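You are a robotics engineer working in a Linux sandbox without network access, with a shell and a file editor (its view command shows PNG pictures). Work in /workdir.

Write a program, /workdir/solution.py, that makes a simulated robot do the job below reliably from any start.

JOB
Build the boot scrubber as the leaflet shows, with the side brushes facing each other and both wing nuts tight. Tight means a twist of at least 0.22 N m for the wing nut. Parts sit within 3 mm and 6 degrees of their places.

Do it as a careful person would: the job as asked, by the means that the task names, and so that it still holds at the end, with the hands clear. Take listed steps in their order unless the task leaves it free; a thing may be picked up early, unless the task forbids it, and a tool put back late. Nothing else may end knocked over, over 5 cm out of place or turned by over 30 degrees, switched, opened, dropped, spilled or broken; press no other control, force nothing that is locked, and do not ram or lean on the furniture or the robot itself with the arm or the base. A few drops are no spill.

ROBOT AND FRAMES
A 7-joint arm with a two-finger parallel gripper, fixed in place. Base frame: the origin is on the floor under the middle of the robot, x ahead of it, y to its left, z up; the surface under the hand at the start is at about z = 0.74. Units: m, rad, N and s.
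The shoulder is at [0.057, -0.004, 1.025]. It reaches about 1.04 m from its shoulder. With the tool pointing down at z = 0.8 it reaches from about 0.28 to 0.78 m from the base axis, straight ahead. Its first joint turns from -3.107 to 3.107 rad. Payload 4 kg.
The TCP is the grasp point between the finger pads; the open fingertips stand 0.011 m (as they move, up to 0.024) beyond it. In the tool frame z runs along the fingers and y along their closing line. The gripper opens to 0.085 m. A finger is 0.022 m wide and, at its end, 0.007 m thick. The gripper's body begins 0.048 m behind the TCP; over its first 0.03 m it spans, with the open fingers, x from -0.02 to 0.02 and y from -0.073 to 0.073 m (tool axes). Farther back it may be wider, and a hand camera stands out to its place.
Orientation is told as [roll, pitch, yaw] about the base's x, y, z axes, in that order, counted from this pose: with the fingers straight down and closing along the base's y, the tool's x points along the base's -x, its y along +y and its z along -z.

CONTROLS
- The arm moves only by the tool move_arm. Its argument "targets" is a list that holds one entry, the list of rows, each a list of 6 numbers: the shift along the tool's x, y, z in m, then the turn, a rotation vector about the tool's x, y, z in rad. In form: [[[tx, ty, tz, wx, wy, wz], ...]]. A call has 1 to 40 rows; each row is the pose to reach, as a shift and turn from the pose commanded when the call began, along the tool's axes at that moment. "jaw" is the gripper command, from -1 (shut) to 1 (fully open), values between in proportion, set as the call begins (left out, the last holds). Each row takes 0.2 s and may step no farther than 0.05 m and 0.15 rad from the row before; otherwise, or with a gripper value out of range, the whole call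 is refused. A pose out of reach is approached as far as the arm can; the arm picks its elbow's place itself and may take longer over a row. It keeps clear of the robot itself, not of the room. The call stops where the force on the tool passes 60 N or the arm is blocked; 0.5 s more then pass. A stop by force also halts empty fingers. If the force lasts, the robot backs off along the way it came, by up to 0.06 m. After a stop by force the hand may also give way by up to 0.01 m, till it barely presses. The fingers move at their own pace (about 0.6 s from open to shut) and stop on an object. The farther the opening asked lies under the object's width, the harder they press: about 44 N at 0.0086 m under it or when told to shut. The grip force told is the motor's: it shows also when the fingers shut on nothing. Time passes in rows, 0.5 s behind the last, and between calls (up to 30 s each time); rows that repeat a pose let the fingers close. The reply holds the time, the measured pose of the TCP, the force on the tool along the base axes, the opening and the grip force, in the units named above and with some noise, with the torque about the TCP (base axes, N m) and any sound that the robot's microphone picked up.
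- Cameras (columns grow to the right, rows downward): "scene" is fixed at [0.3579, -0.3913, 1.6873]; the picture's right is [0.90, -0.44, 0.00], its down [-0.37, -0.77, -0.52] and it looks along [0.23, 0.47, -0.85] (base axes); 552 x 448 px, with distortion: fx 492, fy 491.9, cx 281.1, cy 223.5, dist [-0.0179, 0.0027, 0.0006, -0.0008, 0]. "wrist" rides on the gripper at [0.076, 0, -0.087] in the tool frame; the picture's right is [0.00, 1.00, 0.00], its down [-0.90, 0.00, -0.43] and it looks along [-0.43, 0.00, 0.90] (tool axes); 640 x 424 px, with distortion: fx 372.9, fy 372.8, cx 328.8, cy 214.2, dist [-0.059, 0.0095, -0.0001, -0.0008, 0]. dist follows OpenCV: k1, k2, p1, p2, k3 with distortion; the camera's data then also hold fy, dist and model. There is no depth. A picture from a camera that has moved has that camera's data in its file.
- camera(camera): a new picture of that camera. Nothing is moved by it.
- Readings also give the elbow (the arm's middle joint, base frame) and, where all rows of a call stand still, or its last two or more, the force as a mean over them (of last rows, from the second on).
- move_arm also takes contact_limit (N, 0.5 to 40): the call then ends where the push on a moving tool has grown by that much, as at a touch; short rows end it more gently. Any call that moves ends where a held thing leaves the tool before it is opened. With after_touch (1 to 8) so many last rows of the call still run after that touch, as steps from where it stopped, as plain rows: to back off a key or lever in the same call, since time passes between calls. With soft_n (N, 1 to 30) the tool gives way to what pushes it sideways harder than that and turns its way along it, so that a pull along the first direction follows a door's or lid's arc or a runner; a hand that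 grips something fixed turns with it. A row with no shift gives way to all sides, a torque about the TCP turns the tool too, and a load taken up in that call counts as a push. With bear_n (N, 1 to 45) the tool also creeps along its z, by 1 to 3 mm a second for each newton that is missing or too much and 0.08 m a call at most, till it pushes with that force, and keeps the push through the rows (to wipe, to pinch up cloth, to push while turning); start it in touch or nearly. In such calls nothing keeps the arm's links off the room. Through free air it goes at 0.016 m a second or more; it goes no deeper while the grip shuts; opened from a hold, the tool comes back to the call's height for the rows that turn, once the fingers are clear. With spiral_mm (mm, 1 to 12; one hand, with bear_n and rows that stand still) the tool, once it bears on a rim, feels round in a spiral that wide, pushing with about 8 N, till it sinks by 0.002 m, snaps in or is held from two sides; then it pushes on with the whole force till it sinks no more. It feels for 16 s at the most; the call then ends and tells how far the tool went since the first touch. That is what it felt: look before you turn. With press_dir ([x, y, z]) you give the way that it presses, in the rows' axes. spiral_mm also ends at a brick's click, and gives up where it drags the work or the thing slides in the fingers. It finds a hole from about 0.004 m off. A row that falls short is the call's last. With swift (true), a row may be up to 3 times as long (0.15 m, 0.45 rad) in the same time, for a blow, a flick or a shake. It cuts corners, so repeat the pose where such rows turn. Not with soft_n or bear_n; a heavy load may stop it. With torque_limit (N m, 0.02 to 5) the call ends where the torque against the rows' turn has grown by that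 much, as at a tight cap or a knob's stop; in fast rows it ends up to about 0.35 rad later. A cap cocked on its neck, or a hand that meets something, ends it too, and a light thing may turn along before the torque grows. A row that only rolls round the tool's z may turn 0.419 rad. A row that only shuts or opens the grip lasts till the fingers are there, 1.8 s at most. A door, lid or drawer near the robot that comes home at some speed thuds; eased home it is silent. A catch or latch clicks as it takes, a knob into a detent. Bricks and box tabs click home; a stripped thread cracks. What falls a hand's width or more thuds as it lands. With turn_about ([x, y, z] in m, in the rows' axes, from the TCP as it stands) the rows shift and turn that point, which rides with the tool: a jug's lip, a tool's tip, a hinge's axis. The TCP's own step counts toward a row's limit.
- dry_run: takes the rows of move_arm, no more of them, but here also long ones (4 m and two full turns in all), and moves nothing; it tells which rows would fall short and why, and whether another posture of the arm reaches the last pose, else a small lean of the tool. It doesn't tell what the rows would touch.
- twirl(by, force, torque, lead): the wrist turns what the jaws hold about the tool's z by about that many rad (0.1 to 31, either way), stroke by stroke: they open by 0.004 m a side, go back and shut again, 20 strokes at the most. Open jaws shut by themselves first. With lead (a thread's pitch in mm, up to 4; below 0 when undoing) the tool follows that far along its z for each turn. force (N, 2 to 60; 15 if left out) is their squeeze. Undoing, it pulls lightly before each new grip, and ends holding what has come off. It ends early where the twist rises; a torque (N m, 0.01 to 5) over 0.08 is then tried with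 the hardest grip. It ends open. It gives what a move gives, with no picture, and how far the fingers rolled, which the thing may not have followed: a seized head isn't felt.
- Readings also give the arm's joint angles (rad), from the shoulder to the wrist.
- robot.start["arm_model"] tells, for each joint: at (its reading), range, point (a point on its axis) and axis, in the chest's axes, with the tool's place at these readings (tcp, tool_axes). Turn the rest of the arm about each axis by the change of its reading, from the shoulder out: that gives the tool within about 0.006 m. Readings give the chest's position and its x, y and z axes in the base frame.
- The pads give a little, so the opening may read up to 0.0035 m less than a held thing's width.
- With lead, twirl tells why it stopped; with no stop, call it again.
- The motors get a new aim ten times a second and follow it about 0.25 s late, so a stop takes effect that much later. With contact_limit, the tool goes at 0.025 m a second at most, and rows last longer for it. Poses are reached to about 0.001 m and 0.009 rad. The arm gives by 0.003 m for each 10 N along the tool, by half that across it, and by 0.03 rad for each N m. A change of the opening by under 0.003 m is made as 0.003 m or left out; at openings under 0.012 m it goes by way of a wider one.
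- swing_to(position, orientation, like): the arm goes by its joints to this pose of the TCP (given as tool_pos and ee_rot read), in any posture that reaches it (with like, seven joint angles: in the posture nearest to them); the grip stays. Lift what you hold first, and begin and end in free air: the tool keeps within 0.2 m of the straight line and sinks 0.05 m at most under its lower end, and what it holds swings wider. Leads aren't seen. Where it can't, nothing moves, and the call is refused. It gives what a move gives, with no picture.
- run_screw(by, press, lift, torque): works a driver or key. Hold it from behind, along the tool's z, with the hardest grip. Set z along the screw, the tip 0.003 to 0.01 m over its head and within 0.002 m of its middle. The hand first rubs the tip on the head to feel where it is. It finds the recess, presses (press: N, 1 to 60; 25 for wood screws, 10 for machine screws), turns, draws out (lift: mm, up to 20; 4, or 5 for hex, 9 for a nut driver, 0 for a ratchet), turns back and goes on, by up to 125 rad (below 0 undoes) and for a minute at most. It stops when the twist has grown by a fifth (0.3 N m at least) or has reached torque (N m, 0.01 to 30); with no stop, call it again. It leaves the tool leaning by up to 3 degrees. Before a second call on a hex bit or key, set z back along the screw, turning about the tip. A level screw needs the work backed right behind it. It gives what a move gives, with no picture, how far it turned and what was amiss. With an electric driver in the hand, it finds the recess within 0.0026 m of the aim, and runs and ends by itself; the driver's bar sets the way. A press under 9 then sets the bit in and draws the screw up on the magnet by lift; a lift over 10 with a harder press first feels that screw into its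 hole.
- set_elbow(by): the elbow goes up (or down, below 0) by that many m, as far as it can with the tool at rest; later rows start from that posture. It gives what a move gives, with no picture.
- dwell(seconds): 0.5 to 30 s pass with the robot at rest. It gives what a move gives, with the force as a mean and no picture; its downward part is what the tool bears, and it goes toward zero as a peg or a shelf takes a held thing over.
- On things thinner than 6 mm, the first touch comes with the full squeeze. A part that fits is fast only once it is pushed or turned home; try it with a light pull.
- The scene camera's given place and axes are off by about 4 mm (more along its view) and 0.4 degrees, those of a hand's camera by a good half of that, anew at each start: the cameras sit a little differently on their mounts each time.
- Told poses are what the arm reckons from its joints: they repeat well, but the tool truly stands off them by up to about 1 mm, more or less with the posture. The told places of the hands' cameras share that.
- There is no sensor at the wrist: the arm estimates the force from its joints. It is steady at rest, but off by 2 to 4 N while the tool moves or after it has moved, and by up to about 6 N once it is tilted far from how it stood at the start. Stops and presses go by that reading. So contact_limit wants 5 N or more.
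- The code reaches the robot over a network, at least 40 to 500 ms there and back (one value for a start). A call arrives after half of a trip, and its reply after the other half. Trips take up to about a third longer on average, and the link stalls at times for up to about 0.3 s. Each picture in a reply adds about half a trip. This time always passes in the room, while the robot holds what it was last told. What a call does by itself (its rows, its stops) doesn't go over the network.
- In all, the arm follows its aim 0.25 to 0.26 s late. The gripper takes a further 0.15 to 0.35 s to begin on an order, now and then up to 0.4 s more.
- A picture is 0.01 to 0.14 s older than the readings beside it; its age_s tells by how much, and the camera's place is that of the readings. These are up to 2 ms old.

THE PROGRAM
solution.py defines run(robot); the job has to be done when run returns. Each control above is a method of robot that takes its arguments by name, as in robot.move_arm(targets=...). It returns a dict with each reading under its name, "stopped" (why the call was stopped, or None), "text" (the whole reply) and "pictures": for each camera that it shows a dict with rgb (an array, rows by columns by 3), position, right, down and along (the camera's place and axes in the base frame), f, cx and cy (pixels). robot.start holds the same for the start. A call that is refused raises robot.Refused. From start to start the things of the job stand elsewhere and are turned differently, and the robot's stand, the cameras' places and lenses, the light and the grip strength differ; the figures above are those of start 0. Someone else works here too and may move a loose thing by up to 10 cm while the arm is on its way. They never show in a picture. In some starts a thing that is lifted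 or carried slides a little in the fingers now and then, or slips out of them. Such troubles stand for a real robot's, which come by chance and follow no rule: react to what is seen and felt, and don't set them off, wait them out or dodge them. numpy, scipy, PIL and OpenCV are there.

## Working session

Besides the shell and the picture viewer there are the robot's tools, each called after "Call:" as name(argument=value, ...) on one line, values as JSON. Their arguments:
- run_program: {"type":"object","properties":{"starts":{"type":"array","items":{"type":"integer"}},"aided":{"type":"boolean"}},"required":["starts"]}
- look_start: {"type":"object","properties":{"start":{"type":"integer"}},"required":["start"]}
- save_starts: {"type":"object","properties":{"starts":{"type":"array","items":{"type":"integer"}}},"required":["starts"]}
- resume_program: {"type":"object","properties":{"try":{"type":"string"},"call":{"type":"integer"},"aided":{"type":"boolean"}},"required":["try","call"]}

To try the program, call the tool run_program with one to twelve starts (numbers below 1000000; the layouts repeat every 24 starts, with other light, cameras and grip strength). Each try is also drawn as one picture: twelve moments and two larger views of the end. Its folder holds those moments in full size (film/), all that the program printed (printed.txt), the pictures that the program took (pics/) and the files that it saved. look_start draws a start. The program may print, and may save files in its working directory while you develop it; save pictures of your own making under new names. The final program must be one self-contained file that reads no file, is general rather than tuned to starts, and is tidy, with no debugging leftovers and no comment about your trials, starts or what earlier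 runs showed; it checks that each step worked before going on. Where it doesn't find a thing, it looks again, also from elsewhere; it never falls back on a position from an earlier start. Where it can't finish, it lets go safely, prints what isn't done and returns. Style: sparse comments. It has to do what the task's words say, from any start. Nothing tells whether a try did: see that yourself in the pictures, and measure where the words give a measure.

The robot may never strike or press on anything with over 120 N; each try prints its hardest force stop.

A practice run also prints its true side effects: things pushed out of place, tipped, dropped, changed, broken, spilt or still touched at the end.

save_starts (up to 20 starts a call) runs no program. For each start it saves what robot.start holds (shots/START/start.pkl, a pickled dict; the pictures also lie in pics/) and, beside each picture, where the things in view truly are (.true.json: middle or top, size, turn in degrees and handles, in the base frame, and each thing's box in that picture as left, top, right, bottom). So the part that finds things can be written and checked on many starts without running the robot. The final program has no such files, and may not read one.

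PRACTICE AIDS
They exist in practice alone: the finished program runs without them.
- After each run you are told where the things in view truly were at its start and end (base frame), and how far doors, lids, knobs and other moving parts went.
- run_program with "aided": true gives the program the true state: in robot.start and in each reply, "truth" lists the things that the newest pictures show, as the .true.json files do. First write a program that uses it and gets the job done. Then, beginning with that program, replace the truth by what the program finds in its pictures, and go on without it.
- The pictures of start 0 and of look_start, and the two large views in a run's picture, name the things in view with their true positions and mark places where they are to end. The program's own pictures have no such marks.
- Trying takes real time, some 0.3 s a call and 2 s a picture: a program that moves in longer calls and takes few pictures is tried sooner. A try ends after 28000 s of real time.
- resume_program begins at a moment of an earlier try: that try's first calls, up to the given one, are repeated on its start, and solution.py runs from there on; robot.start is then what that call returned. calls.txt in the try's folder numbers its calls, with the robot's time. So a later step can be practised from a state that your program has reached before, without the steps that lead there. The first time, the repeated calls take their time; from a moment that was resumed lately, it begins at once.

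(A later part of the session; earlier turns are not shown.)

```bash
cd /workdir/dev; cat a_geom.py b_see.py
```

```text
"""Builds the boot scrubber: sole brushes, riser sleeves, side brushes, wing nuts.

Parts are found in the hand camera's pictures by fitting solid models to colours and edges.
Poses are 4 x 4 matrices in the base frame; units are m, rad and N.
"""
from collections import namedtuple
from contextlib import suppress
from functools import cached_property, lru_cache
from itertools import product

import cv2
import numpy as np
from numpy.linalg import inv, norm
from scipy.ndimage import gaussian_filter
from scipy.spatial.transform import Rotation

PI = np.pi
TABLE_Z = 0.74
MM = 0.001
UP = np.array([0.0, 0.0, 1.0])


class Setback(Exception):
    """A step did not work out and has to be tried afresh."""


def frame(shift=(0, 0, 0), turn=(0, 0, 0)):
    pose = np.eye(4)
    pose[:3, :3] = cv2.Rodrigues(np.array(turn, float))[0]
    pose[:3, 3] = shift
    return pose


def spun(angle):
    return frame(turn=(0, 0, angle))


def raised(pose, height):
    return frame((0, 0, height)) @ pose


def backed(tool, distance):
    return tool @ frame((0, 0, -distance))


def placed(pose, points):
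    return np.asarray(points) @ pose[:3, :3].T + pose[:3, 3]


def stepped(pose, step):
    return pose @ frame(step[:3], step[3:])


def nudged(pose, about, step):
    """The pose after a shift and turn told in the frame `about`."""
    return stepped(about, step) @ inv(about) @ pose


def offset(start, end):
    """Shift and rotation vector from one pose to another, in the axes of the first."""
    change = inv(start) @ end
    return np.r_[change[:3, 3], Rotation.from_matrix(change[:3, :3]).as_rotvec()]


def apart(one, other):
    step = offset(one, other)
    return norm(step[:3]), norm(step[3:])


def alike(one, other, shift, turn):
    return all(np.less(apart(one, other), (shift, turn)))


def wrap(angle):
    return (angle + PI) % (2 * PI) - PI


def heading(vector):
    return np.arctan2(vector[1], vector[0])


def unit(vector):
    return vector / np.maximum(norm(vector, axis=-1, keepdims=True), 1e-12)


def between(one, other):
    """Rotation vector of the least turn that takes one direction to another."""
    return unit(np.cross(one, other) + [1e-9, 0, 0]) * np.arccos(np.clip(np.dot(one, other), -1, 1))


# ---------------------------------------------------------------- shapes

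TABLE, GREEN, WOOD, BROWN, BLACK, STEEL, HIDDEN = range(7)

# How well a pixel of each colour (columns) agrees with a material (rows).
AGREEMENT = np.array([
    [1.0, -1.0, -1.0, -1.0, -1.0, -1.0, 0],
    [-1.0, 1.0, -0.5, -0.5, 0.0, 0.0, 0],
    [-1.0, -1.0, 1.0, 0.3, -0.7, -0.7, 0],
    [-1.0, -1.0, 0.0, 1.0, 0.0, -0.7, 0],
    [-1.0, -0.7, -1.0, -0.3, 1.0, 0.3, 0],
    [-0.2, -0.3, -0.3, -0.3, 0.2, 1.0, 0],
], np.float32)


class Solid:
    """A convex outline (in mm, counter-clockwise) drawn out along one axis.

    With a pitch, its edges are sampled that finely for fitting. A bore only marks its mouths.
    """

    def __init__(self, stuff, outline, low, high, axis=2, pitch=None, bore=False):
        self.stuff, self.bore = stuff, bore
        outline = np.array(outline, float) * MM
        sides = np.roll(outline, -1, 0) - outline
        normals = np.insert(unit(sides[:, ::-1] * [1, -1]), axis, 0, 1)
        bottom, top = (np.insert(outline, axis, level * MM, 1) for level in (low, high))
        up = np.eye(3)[axis]
        self.corners = np.vstack([bottom, top])
        self.planes = np.vstack([np.c_[normals, -(normals * bottom).sum(1)], [*up, -high * MM], [*-up, low * MM]])
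        lines = []
        for i in range(len(outline) if pitch else 0):
            for ring, cap in ((bottom, -up), (top, up)):
                lines.append((ring[i], ring[(i + 1) % len(ring)], cap if bore else normals[i], cap))
            if not bore:
                lines.append((bottom[i], top[i], normals[i - 1], normals[i]))
        samples = []
        for start, end, left, right in lines:
            count = int(np.ceil(norm(end - start) / (pitch * MM)))
            samples += [[start + (end - start) * (k + 0.5) / count, unit(end - start), left, right]
                        for k in range(count)]
        self.edges = np.array(samples).reshape(-1, 4, 3)

    def at(self, pose):
        """A copy that stands elsewhere and only hides or hinders."""
        copy = object.__new__(Solid)
        copy.stuff, copy.bore, copy.edges = self.stuff, self.bore, self.edges[:0]
        copy.corners, copy.planes = placed(pose, self.corners), self.planes @ inv(pose)
        return copy

    def distance(self, points):
        return (points @ self.planes[:, :3].T + self.planes[:, 3]).max(-1)

    def hides(self, eye, points):
        gap = self.planes[:, :3] @ eye + self.planes[:, 3] + 0.2 * MM
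        rate = (points - eye) @ self.planes[:, :3].T
        cross = -gap / np.where(np.abs(rate) < 1e-9, 1e-9, rate)
        enter = np.where(rate < 0, cross, 0).max(1)
        return enter < np.minimum(np.where(rate >= 0, cross, 1).min(1), 1)


def box(stuff, xs, ys, zs, pitch=None):
    (x0, x1), (y0, y1) = sorted(xs), sorted(ys)
    return Solid(stuff, [(x0, y0), (x1, y0), (x1, y1), (x0, y1)], *zs, pitch=pitch)


def rod(stuff, radius, zs, x=0, **more):
    angles = np.arange(24) * PI / 12
    return Solid(stuff, np.c_[x + radius * np.cos(angles), radius * np.sin(angles)], *zs, **more)


class Model:
    """A rigid thing. Its origin lies in its underside, z points up when it stands as it should."""

    def __init__(self, name, solids):
        self.name, self.parts = name, solids
        self.solids = [solid for solid in solids if not solid.bore]
        self.stuffs = [solid.stuff for solid in self.solids]
        self.edges = np.concatenate([solid.edges for solid in solids])
        self.corners = np.vstack([solid.corners for solid in self.solids])
        self.middles = np.array([solid.corners.mean(0) for solid in self.solids])
        self.splits = np.cumsum([len(solid.corners) for solid in self.solids])[:-1]
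        self.cloud = np.vstack([self.corners, self.edges[::2, 0]])
        self.size = np.ptp(self.corners, axis=0)
        self.middle = self.corners.min(0) + self.size / 2

    def among(self, things, pose):
        """The model at this pose together with things that hide parts of it."""
        others = [solid.at(inv(pose) @ thing.pose) for thing in things for solid in thing.model.solids]
        return Model(self.name, self.parts + others)

    def resting(self, turn, x=0.0, y=0.0):
        """The pose on the table in which the middle is over x, y."""
        pose = frame() @ turn
        pose[:3, 3] = 0
        middle = placed(pose, self.middle)
        pose[:3, 3] = x - middle[0], y - middle[1], TABLE_Z - placed(pose, self.corners)[:, 2].min()
        return pose


PLATE_TOP, STUD_TOP, STUD_X, POCKET_Y = 12 * MM, 111 * MM, 92 * MM, 40 * MM
WING = np.array([(8, 3), (15, 3), (21.5, 15), (19.5, 20.5), (15.5, 22), (11, 20), (7.3, 12)])


def base_solids():
    solids = [box(GREEN, (-120, 120), (-72, 72), (0, 11.7), 5)]
    for s in (1, -1):
        solids += [box(GREEN, (107 * s, 113 * s), (-45, 45), (11.7, 66), 5),
                   box(GREEN, (-59.4, 59.4), (15.5 * s, 64.7 * s), (11.7, 16.7), 6),
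                   rod(GREEN, 4, (11.7, 97), 92 * s),
                   rod(STEEL, 4, (97.3, 110.2), 92 * s, pitch=1.2),
                   rod(STEEL, 3, (110.2, 111.2), 92 * s, pitch=1.2)]
    return solids


BASE = Model("base", base_solids())
SOLE = Model("sole brush", [box(WOOD, (-55, 55), (-19.8, 19.8), (0, 16), 2),
                            box(BROWN, (-50, 50), (-18, 18), (16, 38), 8)])
SIDE = Model("side brush", [box(WOOD, (-59.9, 59.9), (-14, 14), (0, 45), 3),
                            box(BLACK, (-53, 53), (-38, -14), (2.5, 42.5), 12),
                            rod(BLACK, 4.75, (0, 45), pitch=0.7, bore=True)])
SLEEVE = Model("riser sleeve", [rod(BLACK, 11, (0, 40), pitch=2),
                                rod(BLACK, 4.9, (0, 40), pitch=2, bore=True)])
NUT = Model("wing nut", [rod(STEEL, 9.5, (0, 11.8), pitch=1.3),
                         Solid(STEEL, WING, -1.9, 1.9, axis=1, pitch=1.5),
                         Solid(STEEL, WING[::-1] * [-1, 1], -1.9, 1.9, axis=1, pitch=1.5),
                         rod(STEEL, 4.3, (0.4, 11.4), pitch=1.2, bore=True)])
PARTS = (SOLE, SLEEVE, SIDE, NUT)  # in the order of the leaflet, two of each
REVERSIBLE = (SIDE, SLEEVE)
RESTS = np.vstack([np.eye(3), -np.eye(3)])  # which of a part's directions points up


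def finger_reach(width):
    """How far the fingertips stand beyond the TCP at this opening."""
    return 0.024 - 0.057 + np.sqrt(0.057 ** 2 - (width / 2 - 0.006) ** 2)


def finger_solids(width):
    half, tip = width / 2 / MM, finger_reach(width) / MM
    solids = []
    for s in (1, -1):
        pad = [(half, tip), (half, tip - 40), (half + 9, tip - 40), (half + 8, tip)]
        back = [(half + 7, tip - 8), (half + 7, tip - 50), (half + 30, tip - 60), (half + 15, tip - 12)]
        link = [(half + 1, tip - 40), (6, -78), (half + 38, tip - 72), (half + 22, tip - 38)]
        for outline, span in ((pad, 11.5), (back, 12), (link, 20)):
            solids.append(Solid(HIDDEN, (np.array(outline) * [s, 1])[::s], -span, span, axis=0))
    return solids


@lru_cache(maxsize=None)
def hand_cloud(width):
    """Points on the skin of fingers, gripper, camera and wrist, in the tool frame."""
    solids = finger_solids(width) + [box(HIDDEN, (-38, 38), (-45, 45), (-150, -78)),
                                     box(HIDDEN, (-20, 20), (-25, 25), (-78, -48)),
                                     box(HIDDEN, (38, 100), (-30, 30), (-125, -76)),
                                     rod(HIDDEN, 48, (-260, -150)), rod(HIDDEN, 75, (-380, -260))]
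    points = []
    for solid in solids:
        ends = solid.corners.reshape(2, -1, 3)
        pitch = 0.005 if solid.corners[:, 2].max() > -0.02 else 0.012
        for i in range(ends.shape[1]):
            across = np.linspace(ends[:, i - 1], ends[:, i], int(norm(ends[0, i] - ends[0, i - 1]) / pitch) + 2)
            points.append(np.linspace(across[:, 0], across[:, 1], int(norm(ends[1, i] - ends[0, i]) / pitch) + 2))
    return np.vstack([sheet.reshape(-1, 3) for sheet in points])


# ---------------------------------------------------------------- seeing

def log_colours(rgb):
    """Red and blue against green, and brightness, all as logarithms."""
    logs = np.log(cv2.GaussianBlur(rgb.astype(np.float32), (0, 0), 1.0) + 8)
    return logs[..., 0] - logs[..., 1], logs[..., 2] - logs[..., 1], logs[..., 1]


def table_tint(picture):
    """The commonest colour among the brighter pixels."""
    red, blue, light = log_colours(picture["rgb"])
    bright = light > np.median(light) - 0.2
    counts, reds, blues = np.histogram2d(red[bright], blue[bright], 60, [(-0.2, 0.4), (-0.5, 0.1)])
    i, j = np.unravel_index(cv2.blur(counts, (3, 3)).argmax(), counts.shape)
    near = bright & (np.hypot(red - reds[i], blue - blues[j]) < 0.04)
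    return np.array([np.median(values[near]) for values in (red, blue, light)])


def grown(mask, pixels):
    disc = cv2.getStructuringElement(cv2.MORPH_ELLIPSE, (2 * pixels + 1,) * 2)
    return cv2.dilate(mask.astype(np.uint8), disc) > 0


def patches(mask, least):
    """The connected patches of a mask that have at least so many pixels."""
    count, labels, stats, _ = cv2.connectedComponentsWithStats(mask.astype(np.uint8))
    return [labels == i for i in range(1, count) if stats[i, cv2.CC_STAT_AREA] >= least]


def hull(mask):
    filled = np.zeros(mask.shape, np.uint8)
    if mask.any():
        cv2.fillConvexPoly(filled, cv2.convexHull(cv2.findNonZero(mask.astype(np.uint8))), 1)
    return filled > 0


def told_eye(picture):
    eye = frame(picture["position"])
    eye[:3, :3] = np.transpose([picture["right"], picture["down"], picture["along"]])
    return eye


class View:
    """One picture of the hand camera, which sits at `mount` on the tool. `screens` ride with the tool too."""

    def __init__(self, picture, tool, screens, tint, mount):
        self.picture, self.tool, self.screens, self.tint = picture, tool, screens, tint
        self.eye = tool @ mount
        self.shape = picture["rgb"].shape[:2]
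        self.lens = np.array([[picture["f"], 0, picture["cx"]], [0, picture["fy"], picture["cy"]], [0, 0, 1]])
        self.scale = picture["f"] / (self.eye[2, 3] - TABLE_Z)
        self.smooth = cv2.GaussianBlur(picture["rgb"].astype(np.float32), (0, 0), 0.7)

    def project(self, points, eye=None):
        eye = self.eye if eye is None else eye
        local = (points - eye[:3, 3]) @ eye[:3, :3]
        x, y = np.clip(local[:, :2] / np.maximum(local[:, 2:], 0.005), -2, 2).T
        k1, k2, p1, p2, k3 = self.picture["dist"]
        rr = x * x + y * y
        gain = 1 + rr * (k1 + rr * (k2 + rr * k3))
        bent = np.stack([x * gain + 2 * p1 * x * y + p2 * (rr + 2 * x * x),
                         y * gain + 2 * p2 * x * y + p1 * (rr + 2 * y * y)], 1)
        return bent * self.lens.diagonal()[:2] + self.lens[:2, 2]

    def ray(self, pixel):
        x, y = cv2.undistortPoints(np.array([[pixel]], float), self.lens, np.array(self.picture["dist"], float))[0, 0]
        return unit(self.eye[:3, :3] @ [x, y, 1])

    def at_height(self, pixel, z):
        ray = self.ray(pixel)
        return self.eye[:3, 3] + ray * (z - self.eye[2, 3]) / min(ray[2], -0.05)

    def sample(self, image, pixels, outside):
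        u, v = np.round(pixels).astype(int).T
        inside = (u >= 2) & (v >= 2) & (u < self.shape[1] - 2) & (v < self.shape[0] - 2)
        return np.where(inside, image[v * inside, u * inside], outside)

    def cover(self, solids, pose):
        mask = np.zeros(self.shape, np.uint8)
        for solid in solids:
            pixels = np.round(self.project(placed(pose, solid.corners))).astype(np.int32)
            cv2.fillConvexPoly(mask, cv2.convexHull(pixels), 1)
        return mask > 0

    @cached_property
    def hand(self):
        return grown(self.cover(self.screens, self.tool), 4)

    @cached_property
    def colours(self):
        red, blue, light = (values - tint for values, tint in zip(log_colours(self.picture["rgb"]), self.tint))
        plain = (np.abs(red) < 0.05) & (np.abs(blue) < 0.05) & (light > -0.7)
        if plain.mean() > 0.05:
            light = light - np.median(light[plain])
        colours = np.full(self.shape, TABLE, np.uint8)
        colours[blue > 0.055] = STEEL
        colours[(light < -0.9) | ((light < -0.65) & (blue > 0.04))] = BLACK
        colours[(red < -0.15) & (blue < 0.1)] = GREEN
        warm = (red > 0.085) & (red - blue > 0.15)
        colours[warm] = np.where((light < -1.0) | (red > 0.33), BROWN, WOOD)[warm]
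        colours[self.hand] = HIDDEN
        return colours

    @cached_property
    def foreign(self):
        """The leaflet and other big pale things."""
        pale = cv2.morphologyEx((self.colours == STEEL).astype(np.uint8), cv2.MORPH_OPEN, np.ones((5, 5), np.uint8))
        return sum(map(hull, patches(grown(pale, 4), (0.055 * self.scale) ** 2)), np.zeros(self.shape, bool))
< truncated lines 365-368 >
...colour, with all that lies on it."""
        light = cv2.GaussianBlur(log_colours(self.picture["rgb"])[2], (0, 0), 1.2)
        smooth = np.hypot(*np.gradient(light)) < 0.012
        table = cv2.erode((smooth & (self.colours == TABLE)).astype(np.uint8), np.ones((5, 5), np.uint8))
        return hull(sum(patches(table, 12000), np.zeros(self.shape, bool))) & ~self.foreign

    def unexplained(self, things):
        """The colours, less those that these things account for. The base's plate stays, as a background."""
        colours = self.colours.copy()
        solids = [solid for thing in things for solid in thing.solids if solid.corners[:, 2].max() > TABLE_Z + 0.02]
        for stuff in range(GREEN, HIDDEN):
            cover = grown(self.cover([solid for solid in solids if solid.stuff == stuff], np.eye(4)), 4)
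            colours[cover & (AGREEMENT[stuff][self.colours] > 0)] = HIDDEN
        return colours

    def match(self, model, pose, colours):
        """Summed agreement of the model's colours with the picture, pixels seen, pixels in all."""
        pixels = self.project(placed(pose, model.corners))
        low = np.floor(pixels.min(0)).astype(int)
        high = np.ceil(pixels.max(0)).astype(int) + 1
        if (high - low).max() > 1200:
            return 0.0, 0, 1
        drawn = np.zeros((high - low)[::-1], np.uint8)
        outlines = np.split(np.round((pixels - low) * 8).astype(np.int32), model.splits)
        for i in np.argsort(-norm(placed(pose, model.middles) - self.eye[:3, 3], axis=1)):
            cv2.fillConvexPoly(drawn, cv2.convexHull(outlines[i]), model.solids[i].stuff, shift=3)
        (u0, v0), (u1, v1) = (np.clip(corner, 0, self.shape[::-1]) for corner in (low, high))
        inside = drawn[max(v0 - low[1], 0):max(v1 - low[1], 0), max(u0 - low[0], 0):max(u1 - low[0], 0)]
        if inside.size == 0:
            return 0.0, 0, 1
        pairs = np.bincount((inside * 7 + colours[v0:v1, u0:u1]).ravel(), minlength=42).reshape(6, 7)[1:]
        return float((pairs * AGREEMENT[1:]).sum()), pairs[:, :HIDDEN].sum(), max(np.count_nonzero(drawn), 1)

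    def agreement(self, model, pose):
        """Mean agreement of the model's colours with the picture, and the share of it that is in sight."""
        agreement, seen, whole = self.match(model, pose, self.colours)
        return agreement / max(seen, 1), seen / whole

    def shows_gone(self, model, pose):
        """Whether much bare table shows where a big thing should be."""
        colours = self.colours[self.cover(model.solids, pose) & ~self.hand]
        return len(colours) > (0.1 * self.scale) ** 2 and np.mean(colours == TABLE) > 0.14

    def visible_edges(self, model, pose):
        """Edge samples of the model that show: points in its frame, pixels, and normals in the picture."""
        eye = placed(inv(pose), self.eye[:3, 3])
        points, tangents, left, right = model.edges.transpose(1, 0, 2)
        front_left, front_right = ((normal * (eye - points)).sum(1) > 0 for normal in (left, right))
        bend = (left * right).sum(1)
        keep = np.where((bend > 0.6) & (bend < 0.9999), front_left != front_right, front_left | front_right)
        points, tangents = points[keep], tangents[keep]
        pixels = self.project(placed(pose, points))
        along = self.project(placed(pose, points + 1e-4 * tangents)) - pixels
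        keep = ~self.sample(self.hand, pixels, True)
        for solid in model.solids:
            keep &= ~solid.hides(eye, points)
        return points[keep], pixels[keep], unit(along[keep])[:, ::-1] * [1, -1]

    def find_edges(self, pixels, normals, reach):
        """Distance along each normal to the likeliest edge, and how clear that edge is (0 to 1)."""
        steps = np.arange(-reach - 1, reach + 1.01, 0.5)
        across = normals[:, ::-1] * [1, -1]
        profile = 0
        for side in (-1, 0, 1):
            grid = ((pixels + side * across)[:, None] + steps[:, None] * normals[:, None]).astype(np.float32)
            profile = profile + cv2.remap(self.smooth, grid, None, cv2.INTER_CUBIC, borderMode=cv2.BORDER_REPLICATE)
        slope = norm(profile[:, 2:] - profile[:, :-2], axis=2) / 3
        before, here, after, steps = slope[:, :-2], slope[:, 1:-1], slope[:, 2:], steps[2:-2]
        peaks = here * (here >= before) * (here >= after)
        best = np.arange(len(pixels)), (np.sqrt(peaks) * np.exp(-(steps / reach) ** 2)).argmax(1)
        curve = np.minimum(before[best] - 2 * here[best] + after[best], -1e-6)
        fraction = np.clip(0.25 * (before[best] - after[best]) / curve, -0.25, 0.25)
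        return steps[best[1]] + fraction, np.clip((peaks[best] - 3) / 10, 0, 1)


# How far a pose may give in each of its six freedoms, in m and rad.
ON_TABLE = np.array([0.02, 0.02, 0, 0, 0, 0.3])
LEVEL = np.array([0.003, 0.003, 0.003, 0, 0, 0.1])
ANYHOW = np.array([0.003, 0.003, 0.003, 0.1, 0.1, 0.1])
IN_HAND = np.array([0.004, 0.001, 0.003, 0.005, 0.06, 0.01])
MOUNT = np.array([0.003, 0.003, 0.003, 0.003, 0.003, 0.003])


def upright_at(model, pose):
    return frame(placed(pose, model.middle))


def fit_edges(views, model, pose, give, about=None, reaches=(6, 4, 3, 2), mount=None):
    """Pose that lays the model's edges on those in the pictures, and the share of edges that agree.

    Given a mount, the camera's seat on the hand is fitted as well and returned in place of the share.
    """
    about = upright_at(model, pose) if about is None else about
    spread = np.r_[give, np.zeros(6) if mount is None else MOUNT]
    free = np.flatnonzero(spread)
    state, share = np.zeros(12), 0.0

    def pixels_of(view, points, state):
        eye = view.eye if mount is None else view.tool @ stepped(mount, state[6:])
        return view.project(placed(nudged(pose, about, state[:6]), points), eye)

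    for reach in reaches:
        found = []
        for view in views:
            points, _, normals = view.visible_edges(model, nudged(pose, about, state[:6]))
            if len(points) > 5:
                pixels = pixels_of(view, points, state)
                slopes = [((pixels_of(view, points, state + 1e-6 * np.eye(12)[k]) - pixels) * normals).sum(1) / 1e-6
                          for k in free]
                found.append(np.c_[(*view.find_edges(pixels, normals, reach), *slopes)])
        if not found:
            break
        found = np.vstack(found)
        misses, clear, slopes = found[:, 0], found[:, 1], found[:, 2:]
        stiffness, step = 4 / spread[free] ** 2, np.zeros(len(free))
        for _ in range(6):
            weights = clear / (1 + ((misses - slopes @ step) / max(0.5, reach / 4)) ** 2)
            step = np.linalg.solve(slopes.T @ (slopes * weights[:, None]) + np.diag(stiffness),
                                   slopes.T @ (weights * misses) - stiffness * state[free])
        state[free] += step
        share = float(np.mean(np.sqrt(clear) * (np.abs(misses - slopes @ step) < 1)))
    fitted = nudged(pose, about, state[:6])
    return (fitted, share) if mount is None else (fitted, stepped(mount, state[6:]))


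def climb(score, model, pose, steps, axes=None, halvings=3):
    """Pattern search for the pose with the highest score, about the model's middle and along its axes or these."""
    best, steps = score(pose), np.array(steps, float)
    for _ in range(halvings + 1):
        for _ in range(8):
            before = best
            for k, sign in product(np.flatnonzero(steps), (1, -1)):
                about = pose @ frame(model.middle)
                if axes is not None:
                    about[:3, :3] = axes
                trial = nudged(pose, about, sign * steps[k] * np.eye(6)[k])
                value = score(trial)
                if value > best:
                    best, pose = value, trial
            if best == before:
                break
        steps /= 2
    return best, pose


class Thing:
    """A model at a pose. `merit` tells how well one picture showed it; an examined thing was fitted to several."""

    def __init__(self, model, pose, merit=0.0, examined=False):
        self.model, self.pose, self.merit, self.examined = model, pose, merit, examined

    @property
    def middle(self):
        return placed(self.pose, self.model.middle)

    @property
    def solids(self):
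        return [solid.at(self.pose) for solid in self.model.solids]

    @property
    def upright(self):
        return self.pose[2, 2] > 0.995

    def overlaps(self, other):
        return norm(self.middle - other.middle) < (self.model.size.min() + other.model.size.min()) / 2.4


def lay_over(view, model, pixel, colours, rest):
    """The pose near a pixel that agrees best with the picture, and its share of matching edges."""
    def score(pose):
        return view.match(model, pose, colours)[0]

    x, y, _ = view.at_height(pixel, placed(model.resting(rest), model.middle)[2])
    poses = [model.resting(spun(yaw) @ rest, x, y) for yaw in np.arange(20) * PI / 10]
    if model is not NUT:  # steel mirrors the table, so its colours say little
        step = model.size.min() / 4
        climbs = [climb(score, model, pose, (step, step, 0, 0, 0, 0.15)) for pose in sorted(poses, key=score)[-3:]]
        best = max(climbs, key=lambda found: found[0])[1]
        poses = [best @ frame((along, 0, 0)) for along in (-0.002, 0, 0.002)]
    reach = max(3, 0.002 * view.scale)
    fits = [fit_edges([view], model, pose, ON_TABLE, reaches=(1.5 * reach, reach, 2)) for pose in poses]
    return max(fits, key=lambda fit: fit[1])


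def small_patches(mask, most):
    _, labels, stats, _ = cv2.connectedComponentsWithStats(mask.astype(np.uint8))
    return mask & (stats[:, cv2.CC_STAT_AREA] < most)[labels]


def densest(seeds, blur):
    _, peak, _, pixel = cv2.minMaxLoc(cv2.GaussianBlur(seeds.astype(np.float32), (0, 0), blur))
    return pixel if peak > 0.2 else None


def find_base(view, model):
    """The base as a picture shows it, if it does."""
    pixel = densest(np.isin(view.colours, model.stuffs) & view.top, 0.04 * view.scale)
    if pixel is None:
        return None
    pose, share = lay_over(view, model, pixel, view.colours, frame())
    agreement, sight = view.agreement(model, pose)
    return Thing(BASE, pose, sight * share) if sight > 0.4 and agreement > 0.6 else None


def find_parts(view, colours):
    """Parts that lie on the table. What has been explained is blanked out in `colours`."""
    things = []
    for models, least_agreement, least_share in (([SOLE, SIDE], 0.55, 0.4), ([SLEEVE], 0.35, 0.6), ([NUT], -0.1, 0.55)):
        _, girth, length = view.scale * np.sort(models[0].size)
        blobs = (colours != TABLE) & (colours != HIDDEN) & ~view.foreign
        seeds = np.isin(colours, models[0].stuffs) & view.top & small_patches(blobs, 7 * girth * length)
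        for _ in range(6):
            pixel = densest(seeds, 0.4 * girth)
            if pixel is None:
                break
            fits = [(model, *lay_over(view, model, pixel, colours, frame())) for model in models]
            model, pose, share = max(fits, key=lambda fit: view.match(fit[0], fit[1], colours)[0])
            agreement, seen, whole = view.match(model, pose, colours)
            cover = grown(view.cover(model.solids, pose), 3)
            ring = colours[grown(cover, 5) & ~cover]
            alone = np.sum(ring == TABLE) / max(np.sum(ring != HIDDEN), 1)
            seeds &= ~cover & (cv2.circle(np.zeros(view.shape, np.uint8), pixel, int(girth / 2), 1, -1) == 0)
            if seen > 0.7 * whole and agreement > least_agreement * seen and share > least_share and alone > 0.65:
                things.append(Thing(model, pose, (seen / whole) ** 3 * share * np.sqrt(view.scale)))
                colours[cover] = HIDDEN
    return things


def middle_of_colours(views, colours, model, point):
    """The middle of the space near the point that shows the model's colours in all the pictures."""
    pitch, span = model.size.min() / 6, 0.05 + model.size.max() / 2
    grid = np.moveaxis(np.mgrid[-span:span:pitch, -span:span:pitch, 0.004:0.14:pitch], 0, -1)
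    points, votes = grid.reshape(-1, 3) + [*point[:2], TABLE_Z], 1
    for view, seen in zip(views, colours):
        seen = view.sample(seen, view.project(points), HIDDEN)
        votes = votes * (np.isin(seen, model.stuffs) + 0.2 * (seen == HIDDEN) + 0.01)
    dense = gaussian_filter(votes.reshape(grid.shape[:3]), 2) * np.exp(-(norm(grid[..., :2], axis=-1) / span) ** 2)
    middle = points[dense.argmax()]
    for _ in range(6):
        middle = np.average(points, 0, votes * np.exp(-(norm(points - middle, axis=1) / model.size.max() * 1.7) ** 4))
    return middle


def tidied(model, pose):
    """Of the poses that look alike, the one with z upward and, for a sleeve, with y level."""
    if model in REVERSIBLE and pose[2, 2] < 0:
        pose = nudged(pose, pose @ frame(model.middle), [0, 0, 0, 0, PI, 0])
    return pose @ spun(heading(pose[2, :2])) if model is SLEEVE else pose


def fit_anyhow(views, model, point, known):
    """The part near the point, however it has tumbled, if the pictures show one."""
    colours = [view.unexplained(known) for view in views]

    def match(pose):
        return np.sum([view.match(model, pose, seen) for view, seen in zip(views, colours)], 0)

    def score(pose):
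        return match(pose)[0]

    def fitted(pose, give):
        pose, share = fit_edges(views, model.among(known, pose), pose, give, upright_at(model, pose), (7, 5, 3, 2))
        return tidied(model, pose), share

    middle, step, fits = middle_of_colours(views, colours, model, point), model.size.min() / 5, []
    for up in RESTS:
        poses = [model.resting(spun(yaw) @ frame(turn=between(up, UP)), *middle[:2]) for yaw in np.arange(24) * PI / 12]
        poses += [raised(pose, max(middle[2] - placed(pose, model.middle)[2], 0)) for pose in poses]
        starts = []
        for pose in sorted(poses, key=score, reverse=True):
            if len(starts) < 3 and all(apart(pose, start)[1] > 0.7 for start in starts):
                starts.append(pose)
        starts += [climb(score, model, pose, (step, step, step, 0.15, 0.15, 0.15), halvings=2)[1] for pose in starts]
        fits += [fitted(pose, ANYHOW) for pose in starts]
    best = max(1, *(score(pose) for pose, _ in fits))
    pose, share = max(fits, key=lambda fit: fit[1] + score(fit[0]) / best)
    if pose[2, 2] > 0.97:
        level = fitted(nudged(pose, upright_at(model, pose), [0, 0, 0, *between(pose[:3, 2], UP)]), LEVEL)
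        pose, share = level if level[1] > share - 0.12 else (pose, share)
    agreement, seen, whole = match(pose)
    least_share, least_agreement = {NUT: (0.55, 0.25), SLEEVE: (0.42, 0.7)}.get(model, (0.3, 0.7))
    DEBUG.append((share, agreement / max(seen, 1), seen / whole))
    if share > least_share and agreement > least_agreement * seen and seen > 0.25 * whole:
        return Thing(model, pose, agreement, examined=True)
    return None
```

```bash
cd /workdir/dev; cat c_arm.py d_bench.py
```

```text
# ---------------------------------------------------------------- the arm

SHOULDER = np.array([0.06, 0.0, 1.025])
UPPER_ARM, FOREARM, HAND = 0.421, 0.314, 0.309
REACH = 0.722
ROLL_RANGE = 2.8
CAMERA = np.array([0.076, 0.0, -0.087])
OPEN = 0.085
TRAVEL_Z, TRAVEL_RADIUS = 0.95, 0.66
DOWN = np.diag([1.0, -1.0, -1.0, 1.0])


def from_polar(radius, bearing, height, lean_x=0.0, lean_y=0.0, roll=0.0):
    """A tool pose told about the shoulder. Without lean and roll it points down, the camera outermost."""
    leaning = frame((radius, 0, height), (lean_x, lean_y, 0))
    return frame((*SHOULDER[:2], 0), (0, 0, bearing)) @ leaning @ spun(roll) @ DOWN


def to_polar(tool):
    out = tool[:3, 3] - SHOULDER
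    axes = (spun(-heading(out)) @ tool)[:3, :3]
    lean = between(-UP, axes[:, 2])
    roll = heading(frame(turn=-lean)[:3, :3] @ axes[:, 0])
    return np.array([norm(out[:2]), heading(out), tool[2, 3], *lean[:2], roll])


def radius_of(pose):
    return norm(pose[:2, 3] - SHOULDER[:2])


def wrist_of(tool):
    return tool[:3, 3] - HAND * tool[:3, 2] - SHOULDER


def within_reach(tool):
    """The pose, drawn toward the shoulder as far as need be."""
    wrist = wrist_of(tool)
    excess = max(norm(wrist[:2]) - np.sqrt(REACH ** 2 - wrist[2] ** 2), 0)
    return frame((*(-excess * unit(wrist[:2])), 0)) @ tool


def bend_of(tool):
    """The tool's axes in those of the forearm with the elbow up: z along it, x the way that the wrist bends."""
    wrist = wrist_of(tool)
    span = norm(wrist)
    droop = np.arccos(min((span ** 2 + FOREARM ** 2 - UPPER_ARM ** 2) / (2 * span * FOREARM), 1)) if span > 0.2 else PI
    forearm = spun(heading(wrist)) @ frame(turn=(0, np.arccos(wrist[2] / span) + droop, 0))
    return forearm[:3, :3].T @ tool[:3, :3]


def reachable(tool):
    """Whether the arm gets there with its wrist neither straight nor near a stop."""
    if not 0.255 < norm(wrist_of(tool)) < REACH + 1e-6:
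        return False
    bend = bend_of(tool)
    last_joint = heading(bend[2])
    roll = last_joint + wrap(to_polar(tool)[5] - last_joint)
    return bend[0, 2] > 0.12 and bend[2, 2] > np.cos(1.95) and max(abs(last_joint), abs(roll)) < ROLL_RANGE


class Arm:
    """Moves the tool and keeps track of the aim: the pose last commanded, from which the rows are counted."""

    def __init__(self, robot):
        self.robot = robot
        self.held, self.width, self.trust = None, OPEN, 1
        self.read(robot.start)

    def call(self, control, **arguments):
        try:
            return getattr(self.robot, control)(**arguments)
        except self.robot.Refused as why:
            raise Setback(f"{control} was refused: {why}") from None

    def read(self, reply, aim=None):
        self.tool = frame(reply["tool_pos"])
        self.tool[:3, :3] = Rotation.from_euler("xyz", reply["ee_rot"]).as_matrix() @ np.diag([-1, 1, -1])
        self.aim, self.trust = (self.tool, 1) if aim is None else (aim, self.trust)
        before, self.width = self.width, reply["grip_width"]
        self.moment, self.joints, self.stopped = reply["moment"], reply["joint angles"], reply["stopped"]
        if self.held:
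            name = self.held.model.name
            if self.width < 0.002 or reply["grip_force"] < 5:
                self.held = None
                raise Setback(f"the {name} slipped out of the fingers")
            if abs(self.width - before) > 0.004:
                raise Setback(f"the {name} is coming loose")

    def settle(self):
        """In free air, draws the aim toward the measured pose; the less, the longer it has held good."""
        self.trust = min(self.trust + 1, 4)
        miss = offset(self.aim, self.tool)
        gains = np.where(np.abs(miss) > np.repeat([0.0018, 0.015], 3), 1, 1 / self.trust)
        self.aim = stepped(self.aim, gains * miss)

    @property
    def roll(self):
        return self.joints[6] + wrap(to_polar(self.tool)[5] - self.joints[6])

    def send(self, rows, opening=None, **options):
        """Makes one call and tells whether it got to its last row."""
        if opening is not None:
            options["jaw"] = float(np.clip(2 * opening / OPEN - 1, -1, 1))
        reply = self.call("move_arm", targets=[np.asarray(rows).tolist()], **options)
        arrived = not reply["stopped"] and "out of reach" not in reply["text"]
        way, aim = rows[-1], None
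        if "on the row's line" in reply["text"]:
            aim = stepped(self.aim, way * (placed(inv(self.aim), reply["tool_pos"]) @ way[:3]) / (way[:3] @ way[:3]))
        elif arrived and "bear_n" not in options:
            aim = stepped(self.aim, way)
        self.read(reply, aim)
        return arrived

    def line(self, goal, **options):
        way = offset(self.aim, goal)
        return self.send(np.linspace(0, way, 2 + int(max(norm(way[:3]) / 0.02, norm(way[3:]) / 0.12)))[1:], **options)

    def reach(self, goal, **options):
        if not self.line(goal, **options):
            raise Setback("the arm was stopped on its way")
        self.settle()

    def rise(self, height):
        self.line(within_reach(raised(self.aim, max(height - self.aim[2, 3], 0))))

    def grip(self, opening):
        self.send(np.zeros((1, 6)), opening)

    def spin(self, angle, sink=0.0, **options):
        """Rolls the tool about its own axis, clockwise as seen from behind."""
        return self.send(np.linspace(0, [0, 0, sink, 0, 0, angle], 2 + int(abs(angle) / 0.21))[1:], **options)

    def route(self, goal, floor):
        """Corners of a way up, in, round the shoulder, out and down that never rolls through the last joint's stop."""
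        start, end = np.r_[to_polar(self.aim)[:5], self.roll], to_polar(goal)
        if alike(self.aim, goal, 0.02, 0.3) and abs(start[5] - end[5]) < 1:
            return [np.linspace(start, end, 10)]
        corners = [start, *(np.r_[min(ends[0], TRAVEL_RADIUS), ends[1:]] for ends in (start, end)), end]
        way = np.vstack([np.linspace(*leg, count) for *leg, count in zip(corners, corners[1:], (30, 90, 30))])
        for polar in way:
            while polar[4] < 0 and bend_of(from_polar(*polar))[0, 2] < 0.1:
                polar[4] += 0.02
            polar[2] = max(polar[2], floor(from_polar(*polar)))
        gone = np.r_[0, np.cumsum(norm(np.diff(way, axis=0) * [1, 0.55, 0, 0.1, 0.1, 0.06], axis=1))]
        way[:, 2] = (way[:, 2] - 1.5 * np.abs(gone - gone[:, None])).max(1)
        return [np.linspace(start, way[0], 40), way, np.linspace(way[-1], end, 40)]

    def drive(self, legs, opening):
        poses = []
        for leg in legs:
            fine = [within_reach(from_polar(*polar)) for polar in leg]
            for pose, after in zip(fine, fine[1:]):
                pace = 0.025 if self.held or pose[2, 3] < TRAVEL_Z - MM else 0.04
                if not alike(poses[-1] if poses else self.aim, after, pace, 0.14):
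                    poses.append(pose)
            poses.append(fine[-1])
        while poses:
            count = next((i for i, pose in enumerate(poses[:40]) if apart(self.aim, pose)[1] > 2.6), 40)
            if not self.send([offset(self.aim, pose) for pose in poses[:count]], opening):
                return False
            poses = poses[count:]
        return True

    def regroup(self):
        """High over the table, swings the arm back into its plainest posture."""
        self.rise(1.05)
        bearing = to_polar(self.tool)[1]
        x, y, z = from_polar(0.5, bearing, 1.1)[:3, 3]
        self.read(self.call("swing_to", position=[x, y, z], orientation=[0, 0, wrap(bearing + PI)],
                            like=[bearing, 0.3, 0, 1.3, 0, 1.5, 0]))

    def travel(self, goal, opening=None, floor=lambda tool: TRAVEL_Z):
        """Goes to the goal; on the way the TCP keeps above what `floor` gives for each pose."""
        goal = within_reach(goal)
        for afresh in (False, True):
            if afresh:
                self.regroup()
            arrived = self.drive(self.route(goal, floor), opening)
            if self.stopped:
                raise Setback("the arm was stopped on its way")
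            if arrived and abs(self.joints[2]) > 0.9:
                self.read(self.call("set_elbow", by=0.2), self.aim)
            if arrived and (afresh or abs(self.joints[2]) < 1.7 and abs(self.joints[4]) < 2.3):
                self.settle()
                if apart(self.tool, goal)[0] > 0.004:
                    self.reach(goal)
                return
        raise Setback("the arm cannot get there")

    def twist(self):
        """The steady torque about the vertical."""
        self.read(self.call("dwell", seconds=0.5), self.aim)
        return self.moment[2]

    def picture(self):
        return self.call("camera", camera="wrist")["pictures"]["wrist"]


# ---------------------------------------------------------------- what is known of the table

# Camera places over the table: radius and bearing from the shoulder, outward lean.
SURVEY = [(0.46, -0.26, 0.0), (0.70, -0.42, 0.12), (0.70, 0.21, 0.12), (0.70, 0.84, 0.12), (0.46, 0.61, 0.0)]
SECOND_SURVEY = [(0.40, 1.2, 0.0), (0.66, 1.2, 0.2), (0.72, 0.52, 0.3), (0.72, -0.1, 0.3), (0.66, -0.8, 0.2),
                 (0.40, -0.8, 0.0), (0.36, 0.2, 0.0), (0.56, 0.2, 0.0)]
CELL, MAP_CORNER, MAP_SHAPE = 0.005, np.array([-0.2, -0.9]), (320, 400)
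ROUND_THE_BASE = [(0.95, -2.1), (1.02, -0.7), (0.93, 0.8), (0.97, 2.2)]  # height and roll
SEATED = np.array([0.002, 0.002, 0.002, 0.02, 0.02, 0.1])
CARRY_HEIGHT = 0.055


def lookout(radius, bearing, lean):
    return from_polar(radius, bearing, 1.22, lean_y=-0.44 - lean) @ frame(-CAMERA)


def cells_of(points):
    cells = np.round((np.asarray(points)[..., :2] - MAP_CORNER) / CELL).astype(np.int32)
    return tuple(np.clip(cells, 0, np.array(MAP_SHAPE) - 1).T)


def relief_of(things):
    """A map of how high these things rise over the table."""
    heights = np.zeros(MAP_SHAPE, np.float32)
    for solid in sorted((solid for thing in things for solid in thing.solids), key=lambda s: s.corners[:, 2].max()):
        outline = cv2.convexHull(np.column_stack(cells_of(solid.corners)[::-1]).astype(np.int32))
        cv2.fillConvexPoly(heights, outline, float(solid.corners[:, 2].max() - TABLE_Z))
    return heights


def distances_within(mask):
    return CELL * cv2.distanceTransform(mask.astype(np.uint8), cv2.DIST_L2, 5)


def misfit(model, seat, pose):
    """A part's shift from a seat and its turn from it, but for turns that make no difference."""
    local = inv(seat) @ pose
    yaw = heading(local[:3, 0])
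    return local[:3, 3], np.hypot({SOLE: wrap(2 * yaw) / 2, SIDE: yaw}.get(model, 0), norm(between(local[:3, 2], UP)))


class Bench:
    """The base, the parts fitted to it (in its frame), the loose parts, and what else rises from the table."""

    def __init__(self, arm):
        self.arm = arm
        eye = told_eye(arm.robot.start["pictures"]["wrist"])
        self.tint, self.mount = None, stepped(np.eye(4), offset(arm.tool, eye))
        self.base, self.measured, self.fitted, self.loose = None, False, [], []
        self.bare = np.zeros(MAP_SHAPE, bool)
        self.skyline = np.zeros(MAP_SHAPE)

    @property
    def assembly(self):
        return BASE.among(self.fitted, np.eye(4))

    @property
    def things(self):
        return [Thing(self.assembly, self.base)] + self.loose

    def count(self, model):
        return sum(thing.model is model for thing in self.loose + self.fitted)

    def look(self):
        picture, held = self.arm.picture(), self.arm.held
        self.tint = table_tint(picture) if self.tint is None else self.tint
        screens = finger_solids(self.arm.width) + (held.solids if held else [])
        view = View(picture, self.arm.tool, screens, self.tint, self.mount)
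        if self.measured and view.shows_gone(self.assembly, self.base):
            self.measured = False
            raise Setback("the base is not where it was")
        return view

    def again(self, view, screens=None):
        return View(view.picture, view.tool, screens or view.screens, self.tint, self.mount)

    def look_from(self, tool):
        self.arm.travel(tool, None if self.arm.held else OPEN)
        return self.look()

    def over_base(self, height, roll):
        return from_polar(*to_polar(self.base)[:2], height, roll=roll)

    def facing(self, point, roll):
        """A tool pose from which the camera sees the point from close by, if there is one."""
        radius, bearing, height = to_polar(frame(point))[:3]
        for lean, distance in product((0, 0.15, 0.3, 0.45, 0.6, 0.8), (0.25, 0.29)):
            tool = from_polar(radius, bearing, height, lean_y=-lean, roll=roll)
            tool = tool @ frame(-placed(self.mount, [0, 0, distance]))
            if reachable(tool) and self.clearance(placed(tool, hand_cloud(OPEN)), self.things) > 0.02:
                return tool
        return None

    def first_survey(self):
        places = SURVEY if self.arm.tool[1, 3] < 0 else SURVEY[::-1]
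        views = [self.look_from(lookout(*place)) for place in places]
        self.locate_base(views)
        self.measure_base(calibrate=True)
        for view in views:
            self.note(self.again(view))

    def locate_base(self, views):
        """Finds the base roughly, in these pictures or else in new ones."""
        found = [base for base in (find_base(view, self.assembly) for view in views) if base]
        for place in SECOND_SURVEY + SURVEY:
            if not found:
                found = list(filter(None, [find_base(self.look_from(lookout(*place)), self.assembly)]))
        if not found:
            raise Setback("the base is nowhere to be seen")
        pose = max(found, key=lambda base: base.merit).pose
        flipped = self.base is not None and pose[:3, 0] @ self.base[:3, 0] < 0
        self.base = pose @ spun(PI * flipped)

    def measure_base(self, calibrate=False):
        """Fits the base to pictures taken all round it. They can also tell how the camera truly sits on the hand."""
        assembly, reaches, self.measured = self.assembly, (12, 8, 5, 3, 2, 2), False
        for _ in range(3):
            places = ROUND_THE_BASE if self.arm.roll < 0 else ROUND_THE_BASE[::-1]
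            views, mount = [self.look_from(self.over_base(*place)) for place in places], self.mount
            _, pose = climb(lambda pose: sum(view.match(assembly, pose, view.colours)[0] for view in views),
                            BASE, self.base, (0.016, 0.016, 0, 0, 0, 0.12))
            if calibrate:
                pose, mount = fit_edges(views, BASE, pose, ON_TABLE, reaches=reaches, mount=mount)
                views = [View(view.picture, view.tool, view.screens, self.tint, mount) for view in views]
            pose, share = fit_edges(views, assembly, pose, ON_TABLE, reaches=reaches)
            if share > 0.35 and not any(view.shows_gone(assembly, pose) for view in views):
                self.base, self.mount, self.measured = pose, mount, True
                return views
            self.locate_base(views)
        raise Setback("the pictures of the base do not agree")

    def shows_seated(self, views, thing):
        """Whether close pictures show a part where it should be on the base. A nut's wings may lag behind."""
        model, seat = thing.model, self.base @ thing.pose
        others = [Thing(BASE.among([other for other in self.fitted if other is not thing], np.eye(4)), self.base)]
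        starts = [seat @ spun(lag) for lag in (np.arange(-0.6, 0.7, 0.2) if model is NUT else [0])]
        fits = [fit_edges(views, model.among(others, start), start, SEATED) for start in starts]
        pose, share = max(fits, key=lambda fit: fit[1])
        shift, turn = misfit(model, seat, pose)
        agreement, seen, _ = np.sum([view.match(model, pose, view.unexplained(others)) for view in views], 0)
        DEBUG.append((share, agreement / max(seen, 1), *(shift * 1e3), np.degrees(turn)))
        shows = share > 0.5 if model is NUT else share > 0.3 and agreement > 0.6 * seen
        return shows and norm(shift) < 0.0028 and turn < 0.1

    def revise(self, view):
        """Forgets the parts that a picture shows to be gone."""
        colours = view.unexplained(self.things[:1])
        for thing in list(self.loose):
            agreement, seen, whole = view.match(thing.model, thing.pose, colours)
            if seen > 0.5 * whole and agreement < (-0.1 if thing.model is NUT else 0.2) * seen:
                self.loose.remove(thing)

    def note(self, view):
        """Updates the loose parts and the map of bare table from a picture."""
        self.revise(view)
        colours = view.colours.copy()
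        for thing in self.things[:1] + [thing for thing in self.loose if thing.examined]:
            colours[grown(view.cover(thing.model.solids, thing.pose), 4)] = HIDDEN
        for thing in self.loose:
            thing.merit *= 0.9
        rivals, self.loose = self.loose + find_parts(view, colours), []
        for thing in sorted(rivals, key=lambda thing: (not thing.examined, -thing.merit)):
            if not any(thing.overlaps(other) for other in self.loose):
                self.loose.append(thing)
        self.map_table(view)

    def examine(self, point):
        """Looks at a place from three sides and takes note of the missing part that lies there, if any."""
        tools = [self.facing(point, roll) for roll in np.array([-2, 0, 2]) * (1 if self.arm.roll < 0 else -1)]
        views = [self.look_from(tool) for tool in tools if tool is not None]
        if len(views) > 1:
            found = [fit_anyhow(views, model, point, self.things) for model in PARTS if self.count(model) < 2]
            found = [thing for thing in found if thing and not any(map(thing.overlaps, self.loose))]
            self.loose += sorted(found, key=lambda thing: thing.merit)[-1:]

    def strays(self, view, model):
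        """Places where a picture shows the model's colours and nothing known accounts for them."""
        _, girth, length = view.scale * np.sort(model.size)
        seeds = np.isin(view.unexplained(self.things), model.stuffs) & (view.top | view.cover(BASE.solids, self.base))
        for _ in range(4):
            pixel = densest(seeds, 0.4 * girth)
            if pixel is not None:
                seeds &= cv2.circle(np.zeros(view.shape, np.uint8), pixel, int(0.7 * length), 1, -1) == 0
                point = view.at_height(pixel, TABLE_Z + 0.02)
                if radius_of(frame(point)) < 1.02 and self.skyline[cells_of(point)] < 0.1:
                    yield point

    def search(self, model):
        """Looks round, first where the hand is, until both parts of a kind are accounted for."""
        radius, bearing = to_polar(self.arm.tool)[:2]
        tried = []
        for place in [(np.clip(radius, 0.46, 0.72), bearing, 0.0)] + SURVEY + SECOND_SURVEY:
            view = self.look_from(lookout(*place))
            self.revise(view)
            for point in self.strays(view, model):
                if self.count(model) < 2 and all(norm(point - other) > 0.025 for other in tried):
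                    tried.append(point)
                    self.examine(point)
            self.note(view)
            if self.count(model) >= 2:
                return
        raise Setback(f"a {model.name} is nowhere to be seen")

    def map_table(self, view):
        """What has never shown as bare table is taken to rise steeply from its outline."""
        cells = np.insert(np.indices(MAP_SHAPE).reshape(2, -1).T * CELL + MAP_CORNER, 2, TABLE_Z, 1)
        self.bare |= view.sample((view.colours == TABLE) & view.top, view.project(cells), False).reshape(MAP_SHAPE)
        unknown = ~self.bare & (relief_of(self.things) == 0)
        unknown = cv2.morphologyEx(unknown.astype(np.uint8), cv2.MORPH_OPEN, np.ones((9, 9), np.uint8))
        self.bare |= unknown == 0
        self.skyline = np.minimum(3 * distances_within(unknown), 0.3)

    def clearance(self, points, things):
        """The least gap between the points and the table, what rises from it, and these things."""
        gap = (points[:, 2] - TABLE_Z - self.skyline[cells_of(points)]).min() + 0.003
        points = points[points[:, 2] < TABLE_Z + 0.17]
        for thing in things:
            local = placed(inv(thing.pose), points)
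            local = local[np.all(np.abs(local - thing.model.middle) < thing.model.size / 2 + 0.03, axis=1)]
            if len(local):
                gap = min(gap, *(solid.distance(local).min() for solid in thing.model.solids))
        return gap

    def room_beside(self, things):
        """A map of how far it is from each place to one of these things or to the end of the bare table."""
        return distances_within((relief_of(things) == 0) & (self.skyline == 0))

    def carry(self, goal, passing=False):
        """Takes the held part to the goal, well over everything on the way but no higher.

        A goal that is only passed is taken at that height as well.
        """
        held, disc = self.arm.held, cv2.getStructuringElement(cv2.MORPH_ELLIPSE, (11, 11))
        relief = np.maximum(cv2.dilate(relief_of(self.things), disc), self.skyline)
        lowest = TABLE_Z + np.maximum(relief + 0.02, CARRY_HEIGHT)
        load = np.vstack([placed(held.pose, held.model.cloud), hand_cloud(round(self.arm.width, 3))[::3]])

        def floor(tool):
            points = placed(tool, load)
            return min(tool[2, 3] + (lowest[cells_of(points)] - points[:, 2]).max(), TRAVEL_Z + 0.03)

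        self.arm.travel(raised(goal, floor(goal) - goal[2, 3]) if passing else goal, floor=floor)

    def carry_round(self, seat, goal):
        """Takes the held part along the side of the base, not across the work, to the end that the seat is at."""
        x, y, _ = placed(inv(self.base), self.arm.tool[:3, 3])
        end = np.sign(seat[0, 3])
        for along in (-0.16, 0.1):
            if x * end < along - 0.03 and abs(y) < 0.3 + 2 * along:
                corner = frame(placed(self.base, [along * end, np.copysign(0.125, y), 0]) - goal[:3, 3]) @ goal
                self.carry(within_reach(raised(corner, 0.12)), passing=True)
```

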